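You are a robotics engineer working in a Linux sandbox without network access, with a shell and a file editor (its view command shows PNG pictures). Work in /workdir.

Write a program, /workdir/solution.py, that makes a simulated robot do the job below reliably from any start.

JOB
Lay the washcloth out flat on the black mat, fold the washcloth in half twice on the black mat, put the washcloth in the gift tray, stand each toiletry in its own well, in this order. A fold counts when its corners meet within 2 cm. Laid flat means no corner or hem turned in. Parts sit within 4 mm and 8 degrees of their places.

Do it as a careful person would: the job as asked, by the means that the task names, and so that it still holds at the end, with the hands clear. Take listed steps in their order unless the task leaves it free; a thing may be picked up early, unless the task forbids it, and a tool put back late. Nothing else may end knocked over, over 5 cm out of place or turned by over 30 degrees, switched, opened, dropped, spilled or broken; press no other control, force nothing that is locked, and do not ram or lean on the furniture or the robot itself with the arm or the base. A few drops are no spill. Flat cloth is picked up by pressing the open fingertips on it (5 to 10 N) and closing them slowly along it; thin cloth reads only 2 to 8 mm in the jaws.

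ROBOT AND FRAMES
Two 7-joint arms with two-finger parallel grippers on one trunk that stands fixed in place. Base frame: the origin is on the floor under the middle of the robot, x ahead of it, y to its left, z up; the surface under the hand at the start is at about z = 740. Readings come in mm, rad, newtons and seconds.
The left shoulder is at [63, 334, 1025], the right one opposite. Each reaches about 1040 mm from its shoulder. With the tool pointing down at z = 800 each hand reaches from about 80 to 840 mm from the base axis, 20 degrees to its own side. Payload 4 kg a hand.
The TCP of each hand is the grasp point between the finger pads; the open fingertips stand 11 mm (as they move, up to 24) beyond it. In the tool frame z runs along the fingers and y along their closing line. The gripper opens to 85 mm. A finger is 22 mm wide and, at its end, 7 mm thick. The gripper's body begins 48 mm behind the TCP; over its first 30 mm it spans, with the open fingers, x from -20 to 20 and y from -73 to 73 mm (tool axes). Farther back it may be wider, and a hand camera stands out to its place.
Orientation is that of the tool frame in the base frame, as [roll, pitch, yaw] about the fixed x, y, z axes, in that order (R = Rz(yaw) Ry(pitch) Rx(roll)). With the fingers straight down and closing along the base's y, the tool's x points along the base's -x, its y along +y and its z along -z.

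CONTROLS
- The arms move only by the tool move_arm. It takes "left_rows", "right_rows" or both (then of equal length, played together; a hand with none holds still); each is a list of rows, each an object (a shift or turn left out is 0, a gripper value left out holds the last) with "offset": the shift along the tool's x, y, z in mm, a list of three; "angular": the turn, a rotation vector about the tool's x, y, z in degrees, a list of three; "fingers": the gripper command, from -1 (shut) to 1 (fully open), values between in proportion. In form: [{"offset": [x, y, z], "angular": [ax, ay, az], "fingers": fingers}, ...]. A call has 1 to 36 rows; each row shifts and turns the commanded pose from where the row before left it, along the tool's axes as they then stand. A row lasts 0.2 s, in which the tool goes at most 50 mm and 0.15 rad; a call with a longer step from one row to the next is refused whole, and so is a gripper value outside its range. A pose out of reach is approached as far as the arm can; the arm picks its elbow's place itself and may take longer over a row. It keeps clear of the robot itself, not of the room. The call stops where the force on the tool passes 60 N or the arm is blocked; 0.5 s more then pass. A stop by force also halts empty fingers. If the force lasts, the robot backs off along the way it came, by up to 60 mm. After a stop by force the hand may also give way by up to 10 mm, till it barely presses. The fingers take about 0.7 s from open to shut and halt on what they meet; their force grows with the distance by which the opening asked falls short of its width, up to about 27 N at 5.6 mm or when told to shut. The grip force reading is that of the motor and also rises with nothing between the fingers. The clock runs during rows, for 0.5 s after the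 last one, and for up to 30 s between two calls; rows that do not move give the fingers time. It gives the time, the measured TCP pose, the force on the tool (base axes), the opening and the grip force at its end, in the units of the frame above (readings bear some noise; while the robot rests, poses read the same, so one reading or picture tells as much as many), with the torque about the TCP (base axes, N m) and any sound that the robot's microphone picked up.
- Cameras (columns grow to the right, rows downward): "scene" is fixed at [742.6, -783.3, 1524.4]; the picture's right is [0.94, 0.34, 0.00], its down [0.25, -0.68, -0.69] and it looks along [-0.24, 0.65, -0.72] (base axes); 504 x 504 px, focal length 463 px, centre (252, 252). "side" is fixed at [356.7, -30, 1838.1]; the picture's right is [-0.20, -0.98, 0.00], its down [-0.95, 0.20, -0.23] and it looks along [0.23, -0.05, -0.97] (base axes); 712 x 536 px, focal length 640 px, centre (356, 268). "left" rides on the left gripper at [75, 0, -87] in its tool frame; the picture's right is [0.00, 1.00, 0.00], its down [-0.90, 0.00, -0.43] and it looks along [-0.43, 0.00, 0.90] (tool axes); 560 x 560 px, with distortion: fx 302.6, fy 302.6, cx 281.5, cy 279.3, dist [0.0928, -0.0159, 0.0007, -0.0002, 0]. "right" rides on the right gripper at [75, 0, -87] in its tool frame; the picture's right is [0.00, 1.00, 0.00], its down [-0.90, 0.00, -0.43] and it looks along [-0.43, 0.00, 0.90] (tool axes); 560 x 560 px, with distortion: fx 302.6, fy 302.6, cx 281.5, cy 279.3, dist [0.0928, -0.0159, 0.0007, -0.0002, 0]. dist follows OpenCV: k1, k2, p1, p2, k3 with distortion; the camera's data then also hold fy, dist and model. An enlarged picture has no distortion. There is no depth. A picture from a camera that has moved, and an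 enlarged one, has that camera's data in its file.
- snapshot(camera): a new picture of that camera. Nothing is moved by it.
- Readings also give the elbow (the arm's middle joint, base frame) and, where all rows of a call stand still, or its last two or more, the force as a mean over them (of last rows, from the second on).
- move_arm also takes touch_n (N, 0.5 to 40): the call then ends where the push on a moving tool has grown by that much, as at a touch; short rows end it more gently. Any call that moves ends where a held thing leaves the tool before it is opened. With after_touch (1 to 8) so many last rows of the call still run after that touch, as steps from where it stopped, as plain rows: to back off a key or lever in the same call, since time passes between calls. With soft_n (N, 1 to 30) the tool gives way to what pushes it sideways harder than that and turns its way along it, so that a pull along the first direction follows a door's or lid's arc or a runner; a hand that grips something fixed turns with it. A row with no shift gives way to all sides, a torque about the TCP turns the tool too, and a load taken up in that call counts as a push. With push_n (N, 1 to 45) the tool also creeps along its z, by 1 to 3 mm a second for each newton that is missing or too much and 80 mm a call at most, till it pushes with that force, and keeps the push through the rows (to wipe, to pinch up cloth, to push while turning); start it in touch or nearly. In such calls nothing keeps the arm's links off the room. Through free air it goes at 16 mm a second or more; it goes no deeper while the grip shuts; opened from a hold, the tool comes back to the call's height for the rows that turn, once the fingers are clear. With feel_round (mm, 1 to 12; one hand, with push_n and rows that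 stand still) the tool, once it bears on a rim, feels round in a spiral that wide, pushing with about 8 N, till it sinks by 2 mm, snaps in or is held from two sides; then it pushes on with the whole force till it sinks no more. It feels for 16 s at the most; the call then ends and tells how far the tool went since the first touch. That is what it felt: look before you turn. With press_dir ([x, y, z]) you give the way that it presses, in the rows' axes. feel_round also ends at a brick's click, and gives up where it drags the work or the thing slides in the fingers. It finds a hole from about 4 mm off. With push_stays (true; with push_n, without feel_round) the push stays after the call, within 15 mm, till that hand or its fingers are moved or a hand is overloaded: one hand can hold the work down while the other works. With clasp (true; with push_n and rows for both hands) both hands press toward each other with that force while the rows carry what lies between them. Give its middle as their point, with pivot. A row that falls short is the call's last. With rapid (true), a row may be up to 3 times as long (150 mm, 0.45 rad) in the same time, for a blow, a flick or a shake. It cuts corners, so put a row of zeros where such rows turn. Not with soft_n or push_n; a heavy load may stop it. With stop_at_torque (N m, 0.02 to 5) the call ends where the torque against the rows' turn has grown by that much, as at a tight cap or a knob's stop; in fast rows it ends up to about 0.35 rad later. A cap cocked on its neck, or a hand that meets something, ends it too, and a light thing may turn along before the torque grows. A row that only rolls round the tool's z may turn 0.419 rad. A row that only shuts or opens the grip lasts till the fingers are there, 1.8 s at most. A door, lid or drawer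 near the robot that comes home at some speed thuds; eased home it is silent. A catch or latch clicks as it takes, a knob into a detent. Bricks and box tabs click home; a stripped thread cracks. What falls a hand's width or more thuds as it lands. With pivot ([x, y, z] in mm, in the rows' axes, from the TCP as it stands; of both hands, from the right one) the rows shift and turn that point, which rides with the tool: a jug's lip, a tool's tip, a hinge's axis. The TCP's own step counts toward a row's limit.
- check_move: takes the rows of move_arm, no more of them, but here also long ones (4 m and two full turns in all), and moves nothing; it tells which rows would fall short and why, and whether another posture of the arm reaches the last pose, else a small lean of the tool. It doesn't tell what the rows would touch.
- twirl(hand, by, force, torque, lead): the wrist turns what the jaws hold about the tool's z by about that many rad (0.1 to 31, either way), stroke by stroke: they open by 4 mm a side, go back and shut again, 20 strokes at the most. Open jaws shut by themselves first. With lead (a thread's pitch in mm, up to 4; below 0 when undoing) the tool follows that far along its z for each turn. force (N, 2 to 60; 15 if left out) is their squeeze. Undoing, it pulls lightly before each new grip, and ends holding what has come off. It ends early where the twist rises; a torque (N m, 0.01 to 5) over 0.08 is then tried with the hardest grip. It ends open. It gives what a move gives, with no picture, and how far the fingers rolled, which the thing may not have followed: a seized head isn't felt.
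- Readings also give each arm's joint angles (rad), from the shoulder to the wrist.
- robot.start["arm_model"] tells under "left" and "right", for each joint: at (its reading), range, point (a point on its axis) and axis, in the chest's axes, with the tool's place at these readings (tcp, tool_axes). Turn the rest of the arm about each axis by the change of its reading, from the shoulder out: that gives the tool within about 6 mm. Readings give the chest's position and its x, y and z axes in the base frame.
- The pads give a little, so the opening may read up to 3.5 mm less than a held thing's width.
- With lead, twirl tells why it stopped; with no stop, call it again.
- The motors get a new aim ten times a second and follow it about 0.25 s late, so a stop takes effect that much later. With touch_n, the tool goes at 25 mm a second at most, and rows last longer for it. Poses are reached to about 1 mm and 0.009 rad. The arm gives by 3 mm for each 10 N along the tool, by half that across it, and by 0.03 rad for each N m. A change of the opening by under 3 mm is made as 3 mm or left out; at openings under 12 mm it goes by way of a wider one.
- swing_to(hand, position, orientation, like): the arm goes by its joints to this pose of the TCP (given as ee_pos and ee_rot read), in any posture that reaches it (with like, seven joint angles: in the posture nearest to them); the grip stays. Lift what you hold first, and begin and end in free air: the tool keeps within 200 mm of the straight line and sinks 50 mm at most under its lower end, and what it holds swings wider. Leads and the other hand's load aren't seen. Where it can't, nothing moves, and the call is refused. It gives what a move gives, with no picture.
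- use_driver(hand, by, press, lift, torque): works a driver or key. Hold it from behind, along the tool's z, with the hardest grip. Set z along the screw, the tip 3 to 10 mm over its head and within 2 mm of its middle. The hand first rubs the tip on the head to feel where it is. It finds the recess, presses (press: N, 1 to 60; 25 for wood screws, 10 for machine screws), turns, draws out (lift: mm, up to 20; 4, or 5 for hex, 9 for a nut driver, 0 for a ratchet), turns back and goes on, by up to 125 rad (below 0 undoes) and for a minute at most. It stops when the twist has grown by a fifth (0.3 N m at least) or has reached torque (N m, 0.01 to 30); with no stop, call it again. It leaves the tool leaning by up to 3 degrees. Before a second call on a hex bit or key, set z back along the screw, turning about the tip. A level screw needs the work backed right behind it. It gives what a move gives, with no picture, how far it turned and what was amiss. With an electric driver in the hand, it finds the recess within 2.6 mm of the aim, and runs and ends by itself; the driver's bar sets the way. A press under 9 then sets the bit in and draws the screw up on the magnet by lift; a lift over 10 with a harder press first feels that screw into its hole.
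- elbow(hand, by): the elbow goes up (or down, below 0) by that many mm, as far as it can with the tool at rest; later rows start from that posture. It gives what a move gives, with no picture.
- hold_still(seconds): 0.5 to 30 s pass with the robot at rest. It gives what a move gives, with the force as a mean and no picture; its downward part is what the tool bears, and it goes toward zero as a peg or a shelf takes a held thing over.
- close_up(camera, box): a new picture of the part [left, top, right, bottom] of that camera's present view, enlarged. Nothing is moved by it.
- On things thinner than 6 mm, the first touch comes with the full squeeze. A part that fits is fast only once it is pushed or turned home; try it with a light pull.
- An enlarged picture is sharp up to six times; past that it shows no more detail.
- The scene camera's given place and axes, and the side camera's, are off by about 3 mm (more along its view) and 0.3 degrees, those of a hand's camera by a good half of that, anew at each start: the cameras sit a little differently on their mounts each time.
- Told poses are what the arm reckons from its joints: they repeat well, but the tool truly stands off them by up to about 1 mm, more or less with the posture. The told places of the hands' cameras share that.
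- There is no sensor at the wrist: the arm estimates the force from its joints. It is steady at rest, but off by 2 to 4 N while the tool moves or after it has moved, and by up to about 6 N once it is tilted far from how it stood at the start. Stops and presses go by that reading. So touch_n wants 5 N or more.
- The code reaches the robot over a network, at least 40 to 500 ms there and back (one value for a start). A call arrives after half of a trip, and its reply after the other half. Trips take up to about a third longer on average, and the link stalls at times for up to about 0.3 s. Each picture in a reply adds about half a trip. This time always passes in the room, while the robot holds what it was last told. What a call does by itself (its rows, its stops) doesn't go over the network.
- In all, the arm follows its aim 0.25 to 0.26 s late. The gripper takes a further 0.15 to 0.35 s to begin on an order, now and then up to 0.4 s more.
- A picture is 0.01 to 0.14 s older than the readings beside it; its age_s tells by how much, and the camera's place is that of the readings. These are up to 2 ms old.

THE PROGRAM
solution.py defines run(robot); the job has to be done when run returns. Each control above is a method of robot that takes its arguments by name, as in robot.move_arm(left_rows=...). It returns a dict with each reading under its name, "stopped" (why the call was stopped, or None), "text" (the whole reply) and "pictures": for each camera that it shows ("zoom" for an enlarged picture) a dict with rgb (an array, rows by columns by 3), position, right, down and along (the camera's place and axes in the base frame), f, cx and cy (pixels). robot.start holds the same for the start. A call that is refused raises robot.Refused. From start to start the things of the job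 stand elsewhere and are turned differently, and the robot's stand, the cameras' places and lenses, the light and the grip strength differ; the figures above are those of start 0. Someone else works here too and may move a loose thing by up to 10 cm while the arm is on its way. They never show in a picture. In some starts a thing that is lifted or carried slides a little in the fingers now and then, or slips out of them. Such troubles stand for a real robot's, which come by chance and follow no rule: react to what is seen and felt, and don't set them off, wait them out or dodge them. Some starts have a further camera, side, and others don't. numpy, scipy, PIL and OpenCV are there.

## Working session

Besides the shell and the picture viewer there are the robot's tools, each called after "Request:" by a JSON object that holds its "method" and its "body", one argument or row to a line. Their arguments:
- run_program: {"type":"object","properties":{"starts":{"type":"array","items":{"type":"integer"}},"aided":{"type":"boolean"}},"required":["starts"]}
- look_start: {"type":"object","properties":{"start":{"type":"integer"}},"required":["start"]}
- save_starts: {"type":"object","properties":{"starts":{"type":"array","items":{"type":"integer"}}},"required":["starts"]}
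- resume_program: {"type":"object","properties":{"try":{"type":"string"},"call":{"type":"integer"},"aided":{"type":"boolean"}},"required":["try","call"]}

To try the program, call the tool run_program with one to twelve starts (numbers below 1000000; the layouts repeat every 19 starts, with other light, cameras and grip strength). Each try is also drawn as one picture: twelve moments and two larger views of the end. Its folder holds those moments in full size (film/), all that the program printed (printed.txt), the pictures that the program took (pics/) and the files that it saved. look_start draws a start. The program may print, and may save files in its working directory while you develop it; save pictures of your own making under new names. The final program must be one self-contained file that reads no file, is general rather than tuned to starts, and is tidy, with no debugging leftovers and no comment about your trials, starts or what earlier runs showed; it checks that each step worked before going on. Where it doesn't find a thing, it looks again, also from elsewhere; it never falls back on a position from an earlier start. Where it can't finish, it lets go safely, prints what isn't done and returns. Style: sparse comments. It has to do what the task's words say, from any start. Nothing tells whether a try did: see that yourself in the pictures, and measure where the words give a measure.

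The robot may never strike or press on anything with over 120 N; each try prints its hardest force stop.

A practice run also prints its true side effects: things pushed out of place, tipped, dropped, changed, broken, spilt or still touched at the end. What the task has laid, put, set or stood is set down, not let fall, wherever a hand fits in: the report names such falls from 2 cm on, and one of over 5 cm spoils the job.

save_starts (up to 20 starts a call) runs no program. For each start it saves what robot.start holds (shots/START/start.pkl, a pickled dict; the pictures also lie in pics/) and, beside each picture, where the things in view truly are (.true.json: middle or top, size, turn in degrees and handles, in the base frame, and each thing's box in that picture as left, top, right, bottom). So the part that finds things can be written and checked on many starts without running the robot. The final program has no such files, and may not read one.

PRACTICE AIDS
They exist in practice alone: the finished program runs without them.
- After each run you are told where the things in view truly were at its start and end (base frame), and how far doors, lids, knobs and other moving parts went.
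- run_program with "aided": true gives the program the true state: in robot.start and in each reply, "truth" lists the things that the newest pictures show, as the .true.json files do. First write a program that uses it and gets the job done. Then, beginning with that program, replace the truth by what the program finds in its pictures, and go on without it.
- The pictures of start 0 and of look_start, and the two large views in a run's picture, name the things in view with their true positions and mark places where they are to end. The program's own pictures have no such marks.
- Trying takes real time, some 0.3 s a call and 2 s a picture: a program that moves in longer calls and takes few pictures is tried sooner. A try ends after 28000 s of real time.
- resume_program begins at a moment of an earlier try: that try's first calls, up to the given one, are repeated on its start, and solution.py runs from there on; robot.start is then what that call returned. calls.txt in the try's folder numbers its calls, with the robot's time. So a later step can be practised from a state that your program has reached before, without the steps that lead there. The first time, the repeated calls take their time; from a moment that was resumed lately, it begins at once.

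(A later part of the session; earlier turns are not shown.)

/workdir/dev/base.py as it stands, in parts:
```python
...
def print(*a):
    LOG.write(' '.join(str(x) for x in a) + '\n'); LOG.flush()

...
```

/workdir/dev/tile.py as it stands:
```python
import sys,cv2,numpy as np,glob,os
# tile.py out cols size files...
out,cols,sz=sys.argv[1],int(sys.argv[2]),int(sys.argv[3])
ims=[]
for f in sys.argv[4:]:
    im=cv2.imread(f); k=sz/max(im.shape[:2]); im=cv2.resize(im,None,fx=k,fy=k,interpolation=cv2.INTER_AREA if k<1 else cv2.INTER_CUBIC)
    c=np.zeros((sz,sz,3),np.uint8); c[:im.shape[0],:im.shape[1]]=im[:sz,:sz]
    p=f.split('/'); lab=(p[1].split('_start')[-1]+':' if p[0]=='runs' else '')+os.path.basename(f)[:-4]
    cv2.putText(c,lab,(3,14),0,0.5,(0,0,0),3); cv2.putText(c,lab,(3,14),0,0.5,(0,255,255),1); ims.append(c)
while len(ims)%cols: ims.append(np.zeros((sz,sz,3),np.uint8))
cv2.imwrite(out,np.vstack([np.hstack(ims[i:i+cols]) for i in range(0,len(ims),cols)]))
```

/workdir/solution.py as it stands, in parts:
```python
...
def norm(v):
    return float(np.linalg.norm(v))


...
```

Request:
{"method": "run_program", "body": {
  "starts": [122,123,124,125,126,127,128,134,142,147,167,213]
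}}

```text
start 122: the program ran to its end; ended at 444 s after 226 calls; force stops 0; side effects: none; picture: runs/038_start122/film.png
truly, at the start (base frame, mm): washcloth middle [484.0, 289.0, 764.0], its own corners [[480.0, 367.0, 747.0], [429.0, 282.0, 745.0], [505.0, 152.0, 745.0], [536.0, 363.0, 747.0]], 32% lying open; black mat top [451.0, 230.0, 742.0], turned -90.0 degrees; gift tray top [386.0, -90.0, 746.0], turned -90.0 degrees; toner bottle middle [467.0, -268.0, 785.0], turned 56.0 degrees; cream jar middle [404.0, -242.0, 760.0], turned -92.0 degrees; soap carton middle [532.0, -282.0, 765.0], turned -87.0 degrees; serum bottle middle [326.0, -232.0, 778.0], turned 111.0 degrees; balm stick middle [258.0, -150.0, 771.0], turned -139.0 degrees; gift tray middle [426.0, -90.0, 758.0], turned -90.0 degrees; gold grid middle [546.0, -405.0, 744.0], turned -87.0 degrees; purple colour pan middle [396.0, -420.0, 744.0], turned -103.0 degrees; pink colour pan middle [316.0, -420.0, 744.0], turned -96.0 degrees; cream colour pan middle [436.0, -485.0, 744.0], turned -81.0 degrees; blue colour pan middle [376.0, -485.0, 744.0], turned -103.0 degrees; brown colour pan middle [316.0, -485.0, 744.0], turned -93.0 degrees; leaflet middle [781.0, -19.0, 873.0], turned -81.0 degrees
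truly, at the end (base frame, mm): washcloth middle [387.0, -88.0, 759.0], its own corners [[317.0, -18.0, 763.0], [322.0, -34.0, 772.0], [318.0, -32.0, 749.0], [312.0, -27.0, 758.0]], 27% lying open; black mat top [451.0, 230.0, 742.0], turned -90.0 degrees; gift tray top [386.0, -90.0, 746.0], turned -90.0 degrees; toner bottle middle [518.0, -10.0, 803.0], turned 11.0 degrees; cream jar middle [518.0, -59.0, 778.0], turned -122.0 degrees; soap carton middle [518.0, -104.0, 783.0], turned -90.0 degrees; serum bottle middle [519.0, -141.0, 796.0], turned 111.0 degrees; balm stick middle [518.0, -175.0, 789.0], turned 131.0 degrees; gift tray middle [426.0, -90.0, 758.0], turned -90.0 degrees; leaflet middle [781.0, -19.0, 873.0], turned -81.0 degrees; gold grid middle [546.0, -405.0, 744.0], turned -87.0 degrees
truly, parts that move: palette lid turns from 0 (shut) to 112 (open) degrees: 112 at the start, 112 to 112 on the way, 112 at the end

start 123: the program ran to its end; ended at 355 s after 226 calls; force stops 0; side effects: none; picture: runs/038_start123/film.png
truly, at the start (base frame, mm): washcloth middle [415.0, 148.0, 765.0], its own corners [[424.0, 221.0, 747.0], [366.0, 146.0, 745.0], [422.0, 9.0, 745.0], [471.0, 216.0, 746.0]], 30% lying open; black mat top [401.0, 130.0, 742.0], turned -90.0 degrees; gift tray top [336.0, -190.0, 746.0], turned -90.0 degrees; toner bottle middle [516.0, -361.0, 785.0], turned 14.0 degrees; cream jar middle [597.0, -346.0, 760.0], turned 91.0 degrees; soap carton middle [428.0, -331.0, 765.0], turned 112.0 degrees; serum bottle middle [291.0, -330.0, 778.0], turned 180.0 degrees; balm stick middle [205.0, -227.0, 771.0], turned -97.0 degrees; gift tray middle [376.0, -190.0, 758.0], turned -90.0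 degrees; gold grid middle [496.0, -505.0, 744.0], turned -87.0 degrees; purple colour pan middle [346.0, -520.0, 744.0], turned -103.0 degrees; cream colour pan middle [386.0, -585.0, 744.0], turned -81.0 degrees; pink colour pan middle [266.0, -520.0, 744.0], turned -96.0 degrees; blue colour pan middle [326.0, -585.0, 744.0], turned -103.0 degrees; leaflet middle [739.0, -102.0, 873.0], turned -88.0 degrees; palette lid middle [531.0, -720.0, 839.0], turned to 112.0 degrees (shut 0.0, open 112.0)
truly, at the end (base frame, mm): washcloth middle [344.0, -188.0, 759.0], its own corners [[277.0, -127.0, 755.0], [277.0, -121.0, 761.0], [273.0, -133.0, 767.0], [277.0, -122.0, 749.0]], 25% lying open; black mat top [401.0, 130.0, 742.0], turned -90.0 degrees; gift tray top [336.0, -190.0, 746.0], turned -90.0 degrees; toner bottle middle [468.0, -110.0, 803.0], turned 14.0 degrees; cream jar middle [468.0, -158.0, 778.0], turned 151.0 degrees; soap carton middle [468.0, -204.0, 783.0], turned 89.0 degrees; serum bottle middle [467.0, -241.0, 796.0], turned 172.0 degrees; balm stick middle [468.0, -275.0, 789.0], turned 155.0 degrees; gift tray middle [376.0, -190.0, 758.0], turned -90.0 degrees; leaflet middle [739.0, -102.0, 873.0], turned -88.0 degrees; gold grid middle [496.0, -505.0, 744.0], turned -87.0 degrees
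truly, parts that move: palette lid turns from 0 (shut) to 112 (open) degrees: 112 at the start, 112 to 112 on the way, 112 at the end

start 124: the program ran to its end; ended at 743 s after 435 calls; force stops 0; side effects: none; picture: runs/038_start124/film.png
truly, at the start (base frame, mm): washcloth middle [476.0, 184.0, 764.0], its own corners [[496.0, 254.0, 747.0], [422.0, 189.0, 745.0], [458.0, 44.0, 745.0], [544.0, 244.0, 745.0]], 32% lying open; black mat top [451.0, 180.0, 742.0], turned -90.0 degrees; gift tray top [386.0, -140.0, 746.0], turned -90.0 degrees; toner bottle middle [620.0, -207.0, 785.0], turned -123.0 degrees; cream jar middle [518.0, -318.0, 760.0], turned -49.0 degrees; soap carton middle [367.0, -320.0, 765.0], turned -112.0 degrees; serum bottle middle [439.0, -338.0, 778.0], turned 18.0 degrees; balm stick middle [411.0, -405.0, 771.0], turned 147.0 degrees; leaflet middle [769.0, 59.0, 873.0], turned -102.0 degrees; gift tray middle [426.0, -140.0, 758.0], turned -90.0 degrees; purple colour pan middle [396.0, -470.0, 744.0], turned -103.0 degrees; gold grid middle [546.0, -455.0, 744.0], turned -87.0 degrees; pink colour pan middle [316.0, -470.0, 744.0], turned -96.0 degrees; cream colour pan middle [436.0, -535.0, 744.0], turned -81.0 degrees; blue colour pan middle [376.0, -535.0, 744.0], turned -103.0 degrees; brown colour pan middle [316.0, -535.0, 744.0], turned -93.0 degrees
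truly, at the end (base frame, mm): washcloth middle [381.0, -140.0, 759.0], its own corners [[308.0, -82.0, 754.0], [311.0, -71.0, 761.0], [307.0, -87.0, 765.0], [315.0, -82.0, 749.0]], 26% lying open; black mat top [451.0, 180.0, 742.0], turned -90.0 degrees; gift tray top [381.0, -136.0, 746.0], turned -91.0 degrees; toner bottle middle [514.0, -59.0, 803.0], turned -138.0 degrees; cream jar middle [514.0, -108.0, 778.0], turned -21.0 degrees; soap carton middle [513.0, -152.0, 783.0], turned -91.0 degrees; serum bottle middle [512.0, -190.0, 796.0], turned 17.0 degrees; balm stick middle [512.0, -224.0, 789.0], turned 147.0 degrees; gift tray middle [421.0, -137.0, 758.0], turned -91.0 degrees; leaflet middle [769.0, 59.0, 873.0], turned -102.0 degrees; gold grid middle [546.0, -455.0, 744.0], turned -87.0 degrees
truly, parts that move: palette lid turns from 0 (shut) to 112 (open) degrees: 112 at the start, 112 to 112 on the way, 112 at the end

start 125: the program ran to its end; ended at 396 s after 245 calls; force stops 0; side effects: none; picture: runs/038_start125/film.png
truly, at the start (base frame, mm): washcloth middle [546.0, 161.0, 765.0], its own corners [[563.0, 232.0, 748.0], [495.0, 165.0, 745.0], [532.0, 24.0, 745.0], [614.0, 220.0, 746.0]], 31% lying open; black mat top [551.0, 180.0, 742.0], turned -90.0 degrees; gift tray top [486.0, -140.0, 746.0], turned -90.0 degrees; toner bottle middle [668.0, -350.0, 785.0], turned -41.0 degrees; cream jar middle [537.0, -410.0, 760.0], turned 15.0 degrees; soap carton middle [795.0, -312.0, 765.0], turned -154.0 degrees; serum bottle middle [507.0, -302.0, 778.0], turned -76.0 degrees; balm stick middle [579.0, -328.0, 771.0], turned -25.0 degrees; purple colour pan middle [496.0, -470.0, 744.0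], turned -103.0 degrees; pink colour pan middle [416.0, -470.0, 744.0], turned -96.0 degrees; gold grid middle [646.0, -455.0, 744.0], turned -87.0 degrees; blue colour pan middle [476.0, -535.0, 744.0], turned -103.0 degrees; cream colour pan middle [536.0, -535.0, 744.0], turned -81.0 degrees; brown colour pan middle [416.0, -535.0, 744.0], turned -93.0 degrees; gift tray middle [526.0, -140.0, 758.0], turned -90.0 degrees; palette lid middle [681.0, -670.0, 839.0], turned to 112.0 degrees (shut 0.0, open 112.0)
truly, at the end (base frame, mm): washcloth middle [489.0, -133.0, 759.0], its own corners [[423.0, -76.0, 749.0], [418.0, -68.0, 755.0], [420.0, -63.0, 760.0], [422.0, -76.0, 766.0]], 26% lying open; black mat top [551.0, 180.0, 742.0], turned -90.0 degrees; gift tray top [486.0, -140.0, 746.0], turned -90.0 degrees; toner bottle middle [618.0, -61.0, 803.0], turned -41.0 degrees; cream jar middle [618.0, -110.0, 778.0], turned 15.0 degrees; soap carton middle [618.0, -155.0, 783.0], turned -89.0 degrees; serum bottle middle [618.0, -191.0, 796.0], turned -92.0 degrees; balm stick middle [618.0, -226.0, 789.0], turned -24.0 degrees; gift tray middle [526.0, -140.0, 758.0], turned -90.0 degrees; leaflet middle [861.0, -3.0, 873.0], turned -98.0 degrees; gold grid middle [646.0, -455.0, 744.0], turned -87.0 degrees
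truly, parts that move: palette lid turns from 0 (shut) to 112 (open) degrees: 112 at the start, 112 to 112 on the way, 112 at the end

start 126: the program ran to its end; ended at 362 s after 237 calls; force stops 0; side effects: none; picture: runs/038_start126/film.png
truly, at the start (base frame, mm): washcloth middle [496.0, 231.0, 766.0], its own corners [[491.0, 296.0, 749.0], [452.0, 204.0, 745.0], [568.0, 100.0, 745.0], [510.0, 297.0, 745.0]], 30% lying open; black mat top [501.0, 230.0, 742.0], turned -90.0 degrees; gift tray top [436.0, -90.0, 746.0], turned -90.0 degrees; toner bottle middle [654.0, -234.0, 785.0], turned -76.0 degrees; cream jar middle [342.0, -345.0, 760.0], turned 162.0 degrees; soap carton middle [365.0, -278.0, 765.0], turned 175.0 degrees; serum bottle middle [483.0, -346.0, 778.0], turned -171.0 degrees; balm stick middle [704.0, -277.0, 771.0], turned -173.0 degrees; purple colour pan middle [446.0, -420.0, 744.0], turned -103.0 degrees; gift tray middle [476.0, -90.0, 758.0], turned -90.0 degrees; pink colour pan middle [366.0, -420.0, 744.0], turned -96.0 degrees; gold grid middle [596.0, -405.0, 744.0], turned -87.0 degrees; cream colour pan middle [486.0, -485.0, 744.0], turned -81.0 degrees; blue colour pan middle [426.0, -485.0, 744.0], turned -103.0 degrees; brown colour pan middle [366.0, -485.0, 744.0], turned -93.0 degrees; palette lid middle [631.0, -620.0, 839.0], turned to 112.0 degrees (shut 0.0, open 112.0)
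truly, at the end (base frame, mm): washcloth middle [437.0, -85.0, 759.0], its own corners [[366.0, -29.0, 749.0], [370.0, -29.0, 768.0], [362.0, -27.0, 760.0], [366.0, -22.0, 753.0]], 26% lying open; black mat top [501.0, 230.0, 742.0], turned -90.0 degrees; gift tray top [436.0, -90.0, 746.0], turned -90.0 degrees; toner bottle middle [568.0, -10.0, 803.0], turned -76.0 degrees; cream jar middle [568.0, -59.0, 778.0], turned 162.0 degrees; soap carton middle [567.0, -104.0, 783.0], turned 90.0 degrees; serum bottle middle [567.0, -142.0, 796.0], turned -171.0 degrees; balm stick middle [568.0, -175.0, 789.0], turned -128.0 degrees; gift tray middle [476.0, -90.0, 758.0], turned -90.0 degrees; leaflet middle [810.0, 90.0, 873.0], turned -103.0 degrees; gold grid middle [596.0, -405.0, 744.0], turned -87.0 degrees
truly, parts that move: palette lid turns from 0 (shut) to 112 (open) degrees: 112 at the start, 112 to 112 on the way, 112 at the end

start 127: the program ran to its end; ended at 547 s after 336 calls; force stops 0; side effects: none; picture: runs/038_start127/film.png
truly, at the start (base frame, mm): washcloth middle [527.0, 83.0, 765.0], its own corners [[548.0, 150.0, 749.0], [473.0, 90.0, 745.0], [506.0, -52.0, 745.0], [588.0, 136.0, 745.0]], 30% lying open; black mat top [551.0, 80.0, 742.0], turned -90.0 degrees; gift tray top [486.0, -240.0, 746.0], turned -90.0 degrees; toner bottle middle [719.0, -391.0, 785.0], turned 165.0 degrees; cream jar middle [406.0, -381.0, 760.0], turned 0.0 degrees; soap carton middle [536.0, -396.0, 765.0], turned 154.0 degrees; serum bottle middle [395.0, -460.0, 778.0], turned 139.0 degrees; balm stick middle [666.0, -399.0, 771.0], turned -68.0 degrees; pink colour pan middle [416.0, -570.0, 744.0], turned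 -96.0 degrees; purple colour pan middle [496.0, -570.0, 744.0], turned -103.0 degrees; brown colour pan middle [416.0, -635.0, 744.0], turned -93.0 degrees; blue colour pan middle [476.0, -635.0, 744.0], turned -103.0 degrees; cream colour pan middle [536.0, -635.0, 744.0], turned -81.0 degrees; gift tray middle [526.0, -240.0, 758.0], turned -90.0 degrees; gold grid middle [646.0, -555.0, 744.0], turned -87.0 degrees
truly, at the end (base frame, mm): washcloth middle [483.0, -240.0, 759.0], its own corners [[409.0, -177.0, 754.0], [415.0, -172.0, 761.0], [415.0, -185.0, 766.0], [416.0, -181.0, 749.0]], 27% lying open; black mat top [551.0, 80.0, 742.0], turned -90.0 degrees; gift tray top [486.0, -240.0, 746.0], turned -90.0 degrees; toner bottle middle [619.0, -161.0, 803.0], turned -134.0 degrees; cream jar middle [619.0, -210.0, 778.0], turned 0.0 degrees; soap carton middle [618.0, -255.0, 783.0], turned 90.0 degrees; serum bottle middle [618.0, -292.0, 796.0], turned 139.0 degrees; balm stick middle [618.0, -325.0, 789.0], turned -68.0 degrees; gift tray middle [526.0, -240.0, 758.0], turned -90.0 degrees; leaflet middle [884.0, -22.0, 873.0], turned -92.0 degrees; gold grid middle [646.0, -555.0, 744.0], turned -87.0 degrees
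truly, parts that move: palette lid turns from 0 (shut) to 112 (open) degrees: 112 at the start, 112 to 112 on the way, 112 at the end

start 128: the program ran to its end; ended at 1193 s after 580 calls; force stops 0; side effects: none; picture: runs/038_start128/film.png
truly, at the start (base frame, mm): washcloth middle [628.0, 76.0, 766.0], its own corners [[604.0, 142.0, 747.0], [590.0, 43.0, 745.0], [702.0, -39.0, 745.0], [647.0, 159.0, 745.0]], 29% lying open; black mat top [651.0, 30.0, 742.0], turned -90.0 degrees; gift tray top [586.0, -290.0, 746.0], turned -90.0 degrees; toner bottle middle [814.0, -437.0, 785.0], turned 176.0 degrees; cream jar middle [531.0, -436.0, 760.0], turned 12.0 degrees; soap carton middle [607.0, -533.0, 765.0], turned 80.0 degrees; serum bottle middle [682.0, -447.0, 778.0], turned -49.0 degrees; balm stick middle [530.0, -523.0, 771.0], turned 48.0 degrees; pink colour pan middle [516.0, -620.0, 744.0], turned -96.0 degrees; gift tray middle [626.0, -290.0, 758.0], turned -90.0 degrees; purple colour pan middle [596.0, -620.0, 744.0], turned -103.0 degrees; brown colour pan middle [516.0, -685.0, 744.0], turned -93.0 degrees; blue colour pan middle [576.0, -685.0, 744.0], turned -103.0 degrees; cream colour pan middle [636.0, -685.0, 744.0], turned -81.0 degrees
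truly, at the end (base frame, mm): washcloth middle [589.0, -285.0, 760.0], its own corners [[521.0, -215.0, 761.0], [518.0, -227.0, 770.0], [518.0, -230.0, 751.0], [519.0, -224.0, 756.0]], 26% lying open; black mat top [651.0, 30.0, 742.0], turned -90.0 degrees; gift tray top [586.0, -290.0, 746.0], turned -90.0 degrees; toner bottle middle [718.0, -210.0, 803.0], turned -123.0 degrees; cream jar middle [719.0, -258.0, 778.0], turned 11.0 degrees; soap carton middle [718.0, -304.0, 783.0], turned 90.0 degrees; serum bottle middle [718.0, -342.0, 796.0], turned -49.0 degrees; balm stick middle [718.0, -375.0, 789.0], turned 48.0 degrees; gift tray middle [626.0, -290.0, 758.0], turned -90.0 degrees; leaflet middle [970.0, -202.0, 873.0], turned -88.0 degrees; gold grid middle [746.0, -605.0, 744.0], turned -87.0 degrees
truly, parts that move: palette lid turns from 0 (shut) to 112 (open) degrees: 112 at the start, 112 to 112 on the way, 112 at the end

start 134: the program ran to its end; ended at 695 s after 365 calls; force stops 0; side effects: none; picture: runs/038_start134/film.png
truly, at the start (base frame, mm): washcloth middle [576.0, 190.0, 766.0], its own corners [[586.0, 262.0, 747.0], [526.0, 189.0, 745.0], [583.0, 50.0, 745.0], [648.0, 262.0, 746.0]], 31% lying open; black mat top [601.0, 180.0, 742.0], turned -90.0 degrees; gift tray top [536.0, -140.0, 746.0], turned -90.0 degrees; toner bottle middle [617.0, -302.0, 785.0], turned 92.0 degrees; cream jar middle [513.0, -308.0, 760.0], turned -114.0 degrees; soap carton middle [725.0, -293.0, 765.0], turned 96.0 degrees; serum bottle middle [579.0, -400.0, 778.0], turned -59.0 degrees; balm stick middle [407.0, -239.0, 771.0], turned -130.0 degrees; pink colour pan middle [466.0, -470.0, 744.0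], turned -96.0 degrees; purple colour pan middle [546.0, -470.0, 744.0], turned -103.0 degrees; blue colour pan middle [526.0, -535.0, 744.0], turned -103.0 degrees; brown colour pan middle [466.0, -535.0, 744.0], turned -93.0 degrees; gift tray middle [576.0, -140.0, 758.0], turned -90.0 degrees; cream colour pan middle [586.0, -535.0, 744.0], turned -81.0 degrees; gold grid middle [696.0, -455.0, 744.0], turned -87.0 degrees
truly, at the end (base frame, mm): washcloth middle [535.0, -139.0, 759.0], its own corners [[466.0, -79.0, 749.0], [471.0, -83.0, 769.0], [468.0, -66.0, 762.0], [463.0, -76.0, 756.0]], 27% lying open; black mat top [601.0, 180.0, 742.0], turned -90.0 degrees; gift tray top [536.0, -140.0, 746.0], turned -90.0 degrees; toner bottle middle [668.0, -61.0, 803.0], turned -22.0 degrees; cream jar middle [668.0, -109.0, 778.0], turned -116.0 degrees; soap carton middle [668.0, -155.0, 783.0], turned 90.0 degrees; serum bottle middle [667.0, -191.0, 796.0], turned -62.0 degrees; balm stick middle [668.0, -225.0, 789.0], turned 140.0 degrees; gift tray middle [576.0, -140.0, 758.0], turned -90.0 degrees; leaflet middle [947.0, 67.0, 873.0], turned -87.0 degrees; gold grid middle [696.0, -455.0, 744.0], turned -87.0 degrees
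truly, parts that move: palette lid turns from 0 (shut) to 112 (open) degrees: 112 at the start, 112 to 112 on the way, 112 at the end

start 142: the program ran to its end; ended at 681 s after 345 calls; force stops 0; side effects: none; picture: runs/038_start142/film.png
truly, at the start (base frame, mm): washcloth middle [415.0, 148.0, 765.0], its own corners [[424.0, 221.0, 747.0], [366.0, 146.0, 745.0], [422.0, 9.0, 745.0], [471.0, 216.0, 746.0]], 30% lying open; black mat top [401.0, 130.0, 742.0], turned -90.0 degrees; gift tray top [336.0, -190.0, 746.0], turned -90.0 degrees; toner bottle middle [516.0, -361.0, 785.0], turned 14.0 degrees; cream jar middle [597.0, -346.0, 760.0], turned 91.0 degrees; soap carton middle [428.0, -331.0, 765.0], turned 112.0 degrees; serum bottle middle [291.0, -330.0, 778.0], turned 180.0 degrees; balm stick middle [205.0, -227.0, 771.0], turned -97.0 degrees; gold grid middle [496.0, -505.0, 744.0], turned -87.0 degrees; palette lid middle [531.0, -720.0, 839.0], turned to 112.0 degrees (shut 0.0, open 112.0); cream colour pan middle [386.0, -585.0, 744.0], turned -81.0 degrees; purple colour pan middle [346.0, -520.0, 744.0], turned -103.0 degrees; blue colour pan middle [326.0, -585.0, 744.0], turned -103.0 degrees; palette case middle [423.0, -720.0, 754.0], turned -90.0 degrees; leaflet middle [755.0, -720.0, 873.0], turned -90.0 degrees; pink colour pan middle [266.0, -520.0, 744.0], turned -96.0 degrees
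truly, at the end (base frame, mm): washcloth middle [341.0, -186.0, 759.0], its own corners [[269.0, -127.0, 753.0], [270.0, -122.0, 758.0], [269.0, -135.0, 766.0], [277.0, -122.0, 749.0]], 26% lying open; black mat top [401.0, 130.0, 742.0], turned -90.0 degrees; gift tray top [336.0, -190.0, 746.0], turned -90.0 degrees; toner bottle middle [468.0, -110.0, 803.0], turned 14.0 degrees; cream jar middle [468.0, -160.0, 778.0], turned 151.0 degrees; soap carton middle [468.0, -204.0, 783.0], turned 88.0 degrees; serum bottle middle [468.0, -242.0, 796.0], turned 180.0 degrees; balm stick middle [467.0, -275.0, 789.0], turned -70.0 degrees; gift tray middle [376.0, -190.0, 758.0], turned -90.0 degrees; leaflet middle [739.0, -102.0, 873.0], turned -88.0 degrees; gold grid middle [496.0, -505.0, 744.0], turned -87.0 degrees
truly, parts that move: palette lid turns from 0 (shut) to 112 (open) degrees: 112 at the start, 112 to 112 on the way, 112 at the end

start 147: the program ran to its end; ended at 348 s after 220 calls; force stops 0; side effects: none; picture: runs/038_start147/film.png
truly, at the start (base frame, mm): washcloth middle [628.0, 76.0, 766.0], its own corners [[604.0, 143.0, 747.0], [590.0, 44.0, 745.0], [702.0, -38.0, 745.0], [647.0, 160.0, 745.0]], 29% lying open; black mat top [651.0, 30.0, 742.0], turned -90.0 degrees; gift tray top [586.0, -290.0, 746.0], turned -90.0 degrees; toner bottle middle [814.0, -437.0, 785.0], turned 176.0 degrees; cream jar middle [531.0, -436.0, 760.0], turned 12.0 degrees; soap carton middle [607.0, -533.0, 765.0], turned 80.0 degrees; serum bottle middle [682.0, -447.0, 778.0], turned -49.0 degrees; balm stick middle [530.0, -523.0, 771.0], turned 48.0 degrees; pink colour pan middle [516.0, -620.0, 744.0], turned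 -96.0 degrees; purple colour pan middle [596.0, -620.0, 744.0], turned -103.0 degrees; brown colour pan middle [516.0, -685.0, 744.0], turned -93.0 degrees; gift tray middle [626.0, -290.0, 758.0], turned -90.0 degrees; blue colour pan middle [576.0, -685.0, 744.0], turned -103.0 degrees; cream colour pan middle [636.0, -685.0, 744.0], turned -81.0 degrees; gold grid middle [746.0, -605.0, 744.0], turned -87.0 degrees
truly, at the end (base frame, mm): washcloth middle [588.0, -281.0, 759.0], its own corners [[518.0, -215.0, 754.0], [520.0, -213.0, 761.0], [517.0, -223.0, 766.0], [517.0, -224.0, 749.0]], 26% lying open; black mat top [651.0, 30.0, 742.0], turned -90.0 degrees; gift tray top [590.0, -287.0, 746.0], turned -91.0 degrees; toner bottle middle [722.0, -208.0, 803.0], turned -123.0 degrees; cream jar middle [724.0, -258.0, 778.0], turned 12.0 degrees; soap carton middle [723.0, -303.0, 783.0], turned 90.0 degrees; serum bottle middle [723.0, -339.0, 796.0], turned -49.0 degrees; balm stick middle [722.0, -373.0, 789.0], turned 48.0 degrees; gift tray middle [630.0, -287.0, 758.0], turned -91.0 degrees; leaflet middle [971.0, -202.0, 873.0], turned -88.0 degrees; gold grid middle [746.0, -605.0, 744.0], turned -87.0 degrees
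truly, parts that move: palette lid turns from 0 (shut) to 112 (open) degrees: 112 at the start, 112 to 112 on the way, 112 at the end

start 167: the program ran to its end; ended at 389 s after 235 calls; force stops 0; side effects: none; picture: runs/038_start167/film.png
truly, at the start (base frame, mm): washcloth middle [514.0, 306.0, 764.0], its own corners [[512.0, 382.0, 748.0], [460.0, 298.0, 745.0], [538.0, 168.0, 745.0], [569.0, 381.0, 747.0]], 32% lying open; black mat top [501.0, 280.0, 742.0], turned -90.0 degrees; gift tray top [436.0, -40.0, 746.0], turned -90.0 degrees; toner bottle middle [561.0, -238.0, 785.0], turned -69.0 degrees; cream jar middle [398.0, -201.0, 760.0], turned -83.0 degrees; soap carton middle [474.0, -202.0, 765.0], turned 62.0 degrees; serum bottle middle [790.0, -124.0, 778.0], turned 140.0 degrees; balm stick middle [367.0, -278.0, 771.0], turned -120.0 degrees; gift tray middle [476.0, -40.0, 758.0], turned -90.0 degrees; purple colour pan middle [446.0, -370.0, 744.0], turned -103.0 degrees; pink colour pan middle [366.0, -370.0, 744.0], turned -96.0 degrees; gold grid middle [596.0, -355.0, 744.0], turned -87.0 degrees; blue colour pan middle [426.0, -435.0, 744.0], turned -103.0 degrees; cream colour pan middle [486.0, -435.0, 744.0], turned -81.0 degrees
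truly, at the end (base frame, mm): washcloth middle [434.0, -34.0, 758.0], its own corners [[364.0, 18.0, 750.0], [369.0, 22.0, 768.0], [360.0, 30.0, 760.0], [361.0, 29.0, 754.0]], 26% lying open; black mat top [501.0, 280.0, 742.0], turned -90.0 degrees; gift tray top [436.0, -40.0, 746.0], turned -90.0 degrees; toner bottle middle [568.0, 40.0, 803.0], turned -69.0 degrees; cream jar middle [568.0, -9.0, 778.0], turned 143.0 degrees; soap carton middle [569.0, -54.0, 783.0], turned 90.0 degrees; serum bottle middle [568.0, -91.0, 796.0], turned -115.0 degrees; balm stick middle [568.0, -125.0, 789.0], turned -120.0 degrees; gift tray middle [476.0, -40.0, 758.0], turned -90.0 degrees; leaflet middle [839.0, 139.0, 873.0], turned -89.0 degrees; gold grid middle [596.0, -355.0, 744.0], turned -87.0 degrees
truly, parts that move: palette lid turns from 0 (shut) to 112 (open) degrees: 112 at the start, 112 to 112 on the way, 112 at the end

start 213: the program ran to its end; ended at 521 s after 309 calls; force stops 0; side effects: none; picture: runs/038_start213/film.png
truly, at the start (base frame, mm): washcloth middle [543.0, 120.0, 767.0], its own corners [[548.0, 188.0, 748.0], [500.0, 108.0, 745.0], [576.0, -11.0, 745.0], [590.0, 196.0, 746.0]], 29% lying open; black mat top [601.0, 130.0, 742.0], turned -90.0 degrees; gift tray top [536.0, -190.0, 746.0], turned -90.0 degrees; toner bottle middle [692.0, -367.0, 785.0], turned 46.0 degrees; cream jar middle [582.0, -338.0, 760.0], turned 86.0 degrees; soap carton middle [812.0, -321.0, 765.0], turned 13.0 degrees; serum bottle middle [587.0, -419.0, 778.0], turned 28.0 degrees; balm stick middle [502.0, -416.0, 771.0], turned 26.0 degrees; pink colour pan middle [466.0, -520.0, 744.0], turned -96.0 degrees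; purple colour pan middle [546.0, -520.0, 744.0], turned -103.0 degrees; gift tray middle [576.0, -190.0, 758.0], turned -90.0 degrees; blue colour pan middle [526.0, -585.0, 744.0], turned -103.0 degrees; brown colour pan middle [466.0, -585.0, 744.0], turned -93.0 degrees; cream colour pan middle [586.0, -585.0, 744.0], turned -81.0 degrees; gold grid middle [696.0, -505.0, 744.0], turned -87.0 degrees
truly, at the end (base frame, mm): washcloth middle [536.0, -187.0, 759.0], its own corners [[460.0, -130.0, 754.0], [462.0, -126.0, 762.0], [461.0, -138.0, 767.0], [466.0, -131.0, 749.0]], 26% lying open; black mat top [601.0, 130.0, 742.0], turned -90.0 degrees; gift tray top [536.0, -190.0, 746.0], turned -90.0 degrees; toner bottle middle [668.0, -110.0, 803.0], turned -104.0 degrees; cream jar middle [669.0, -159.0, 778.0], turned 86.0 degrees; soap carton middle [668.0, -204.0, 783.0], turned -90.0 degrees; serum bottle middle [668.0, -240.0, 796.0], turned 27.0 degrees; balm stick middle [668.0, -275.0, 789.0], turned 26.0 degrees; gift tray middle [576.0, -190.0, 758.0], turned -90.0 degrees; leaflet middle [918.0, -20.0, 873.0], turned -92.0 degrees; gold grid middle [696.0, -505.0, 744.0], turned -87.0 degrees
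truly, parts that move: palette lid turns from 0 (shut) to 112 (open) degrees: 112 at the start, 112 to 112 on the way, 112 at the end
```

```bash
cd /workdir && cmp solution.py dev/final_037.py && cat runs/038_start*/printed.txt; python3 - <<'E'
import numpy as np,glob,os
D={122:([[317,-18,763],[322,-34,772],[318,-32,749],[312,-27,758]],(426,-90,-90),[(518,-10),(518,-59),(518,-104),(519,-141),(518,-175)]),
123:([[277,-127,755],[277,-121,761],[273,-133,767],[277,-122,749]],(376,-190,-90),[(468,-110),(468,-158),(468,-204),(467,-241),(468,-275)]),
124:([[308,-82,754],[311,-71,761],[307,-87,765],[315,-82,749]],(421,-137,-91),[(514,-59),(514,-108),(513,-152),(512,-190),(512,-224)]),
125:([[423,-76,749],[418,-68,755],[420,-63,760],[422,-76,766]],(526,-140,-90),[(618,-61),(618,-110),(618,-155),(618,-191),(618,-226)]),
126:([[366,-29,749],[370,-29,768],[362,-27,760],[366,-22,753]],(476,-90,-90),[(568,-10),(568,-59),(567,-104),(567,-142),(568,-175)]),
127:([[409,-177,754],[415,-172,761],[415,-185,766],[416,-181,749]],(526,-240,-90),[(619,-161),(619,-210),(618,-255),(618,-292),(618,-325)]),
128:([[521,-215,761],[518,-227,770],[518,-230,751],[519,-224,756]],(626,-290,-90),[(718,-210),(719,-258),(718,-304),(718,-342),(718,-375)]),
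134:([[466,-79,749],[471,-83,769],[468,-66,762],[463,-76,756]],(576,-140,-90),[(668,-61),(668,-109),(668,-155),(667,-191),(668,-225)]),
142:([[269,-127,753],[270,-122,758],[269,-135,766],[277,-122,749]],(376,-190,-90),[(468,-110),(468,-160),(468,-204),(468,-242),(467,-275)]),
147:([[518,-215,754],[520,-213,761],[517,-223,766],[517,-224,749]],(630,-287,-91),[(722,-208),(724,-258),(723,-303),(723,-339),(722,-373)]),
167:([[364,18,750],[369,22,768],[360,30,760],[361,29,754]],(476,-40,-90),[(568,40),(568,-9),(569,-54),(568,-91),(568,-125)]),
213:([[460,-130,754],[462,-126,762],[461,-138,767],[466,-131,749]],(576,-190,-90),[(668,-110),(669,-159),(668,-204),(668,-240),(668,-275)])}
W=np.array([(91.7,y) for y in (79.9,30.9,-14.2,-51.3,-85.3)])
for k,(c,t,it) in D.items():
    c=np.array(c,float); d=c[:,None]-c; a=np.radians(t[2]+90); R=np.array([[np.cos(a),-np.sin(a)],[np.sin(a),np.cos(a)]])
    print(k, round(np.linalg.norm(d[...,:2],axis=2).max(),1), round(np.linalg.norm(d,axis=2).max(),1),'well',np.linalg.norm(np.array(it)-t[:2]-W@R.T,axis=1).max().round(1))
for d in sorted(glob.glob('runs/03[78]_start*')):
    calls=[l.split() for l in open(d+'/calls.txt')]
    shots=[c for c in calls if c[3] in('snapshot','close_up')]
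    pics=[os.path.basename(p)[:-4] for p in sorted(glob.glob(d+'/pics/*.png'),key=lambda p:int(os.path.basename(p).split('_')[0])) if int(os.path.basename(p).split('_')[0])]
    L=[i for i,p in enumerate(pics) if p.endswith('left')]
    last=L[-1]
    print(d[5:],'put_in',len([i for i in L if i>12]),'cloth done at',shots[last][1],'end',calls[-1][1],''.join(p.split('_')[1][0] for p in pics[last+1:]))
E
```

```text
122 16.8 23.4 well 1.3
123 12.6 21.5 well 1.1
124 16.5 18.6 well 1.0
125 13.3 17.3 well 0.9
126 8.2 19.4 well 1.0
127 13.0 17.5 well 1.6
128 15.3 19.2 well 1.7
134 17.3 21.0 well 0.9
142 15.3 22.8 well 0.9
147 11.4 17.0 well 2.4
167 12.6 19.1 well 1.3
213 12.0 19.9 well 1.3
037_start110 put_in 2 cloth done at 601.6 end 922.5 zzrrzzzrzrzzzrzrzzzrzrrrrrzzzrzrzzzrzrzzzzzzrrrrrzzzzzzrzrrrr
037_start111 put_in 1 cloth done at 310.3 end 465.9 zzrrzzzrzrzzzzzzrzrzzzrzrzzzrzrzzzrzrrrr
037_start112 put_in 1 cloth done at 220.0 end 399.2 zzrrzzzrzrzzzrzrzzzrzrzzzrzrzzzrzrrrr
037_start113 put_in 1 cloth done at 308.3 end 473.0 zzrrzzzrzrzzzrzrzzzrzrzzzrzrzzzrzrrrr
037_start114 put_in 1 cloth done at 239.5 end 402.8 zzrrzzzrzrzzzrzrzzzrzrzzzrzrzzzrzrrrr
037_start115 put_in 2 cloth done at 1471.0 end 1648.3 zzrrrzzzrzrzzzrzrzzzrzrzzzrzrzzzrzrrrr
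037_start116 put_in 1 cloth done at 257.9 end 425.6 zzrrrzzzrzrzzzrzrzzzrzrzzzrzrzzzrzrrrr
037_start117 put_in 1 cloth done at 461.2 end 607.6 zzrrzzzrzrzzzrzrzzzrzrzzzrzrzzzrzrrrr
037_start118 put_in 1 cloth done at 219.8 end 390.9 zzrrzzzrzrzzzrzrzzzrzrzzzrzrzzzrrrrrzzzzzzrzrrrr
037_start119 put_in 1 cloth done at 221.6 end 358.0 zzrrzzzrzrzzzrzrzzzrzrzzzrzrzzzrzrrrr
037_start120 put_in 1 cloth done at 206.1 end 350.1 zzrrzzzrzrzzzrzrzzzrzrzzzrzrzzzrzrrrr
037_start121 put_in 1 cloth done at 230.6 end 389.0 zzrrzzzrzrzzzrzrzzzrzrzzzrzrzzzrzrrrr
038_start122 put_in 1 cloth done at 264.9 end 443.3 zzrrzzzrzrzzzrzrzzzrzrzzzrzrzzzrzrrrr
038_start123 put_in 1 cloth done at 213.0 end 355.0 zzrrzzzrzrzzzrzrzzzrzrzzzrzrzzzrzrrrr
038_start124 put_in 1 cloth done at 258.8 end 742.9 zzrrzzzrzrzzzrzrzzzrzrzzzrzrzzzrzrrrrrrrrrzzzzzzzzzzrzrrrrrrrrzzzrrrrrrrrrrrrrrzzzzzzzzzzrzrrrrrrrrrzzzrrrrrr
038_start125 put_in 1 cloth done at 259.6 end 395.7 zzrrzzzrzrzzzrzrzzzrzrzzzrzrzzzrzrrrr
038_start126 put_in 1 cloth done at 225.6 end 362.1 zzrrzzzrzrzzzrzrzzzrzrzzzrzrzzzrzrrrr
038_start127 put_in 1 cloth done at 408.8 end 546.6 zzrrzzzrzrzzzrzrzzzrzrzzzrzrzzzrzrrrr
038_start128 put_in 3 cloth done at 1021.5 end 1192.6 zzrrzzzrzrzzzrzrzzzrzrzzzrzrzzzrzrrrr
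038_start134 put_in 1 cloth done at 466.6 end 694.4 zzrrzzzrrrrrzzzrzrzzzrzrzzzrzrzzzrzrzzzzzzrzrrrr
038_start142 put_in 1 cloth done at 383.5 end 680.1 zzrrzzzrzrzzzrzrzzzrzrzzzrzrzzzrrrrrzzzzzzzzzzzzzzrzrrrr
038_start147 put_in 1 cloth done at 195.4 end 347.5 zzrrzzzrzrzzzrzrzzzrzrzzzrzrzzzrzrrrr
038_start167 put_in 1 cloth done at 234.3 end 388.9 zzrrzzzrzrzzzrzrzzzrzrzzzrzrzzzrzrrrr
038_start213 put_in 1 cloth done at 252.8 end 521.1 zzrrzzzrrrrrzzzrzrzzzrzrzzzrzrzzzrzrzzzzzzzzzzzzzzrzrrrr
```

```bash
cd /workdir && p=runs/038_start124/pics; ls $p | grep png | sed 's/.png//' | tail -112 | tr '\n' ' '; python3 dev/tile.py dev/v.png 6 260 $(ls $p/*.png | tail -82 | head -30)
```

```text
158_right 160_zoom 170_left 177_zoom 179_zoom 182_right 184_right 186_zoom 188_zoom 190_zoom 197_right 199_zoom 203_right 205_zoom 208_zoom 210_zoom 216_right 218_zoom 224_right 226_zoom 228_zoom 230_zoom 237_right 239_zoom 244_right 246_zoom 248_zoom 251_zoom 257_right 259_zoom 264_right 267_zoom 269_zoom 271_zoom 277_right 279_zoom 285_right 287_right 289_right 291_right 293_right 295_right 297_right 299_right 302_right 304_zoom 306_zoom 308_zoom 312_zoom 324_zoom 326_zoom 329_zoom 331_zoom 333_zoom 335_zoom 341_right 343_zoom 347_right 350_right 352_right 354_right 356_right 358_right 360_right 362_right 364_zoom 367_zoom 369_zoom 373_right 375_right 377_right 379_right 381_right 383_right 385_right 388_right 390_right 392_right 394_right 396_right 399_right 401_right 403_zoom 405_zoom 407_zoom 411_zoom 423_zoom 425_zoom 427_zoom 429_zoom 431_zoom 434_zoom 440_right 442_zoom 447_right 451_right 453_right 455_right 457_right 459_right 461_right 463_right 465_right 467_zoom 469_zoom 471_zoom 475_right 477_right 479_right 481_right 483_right 485_right 
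```

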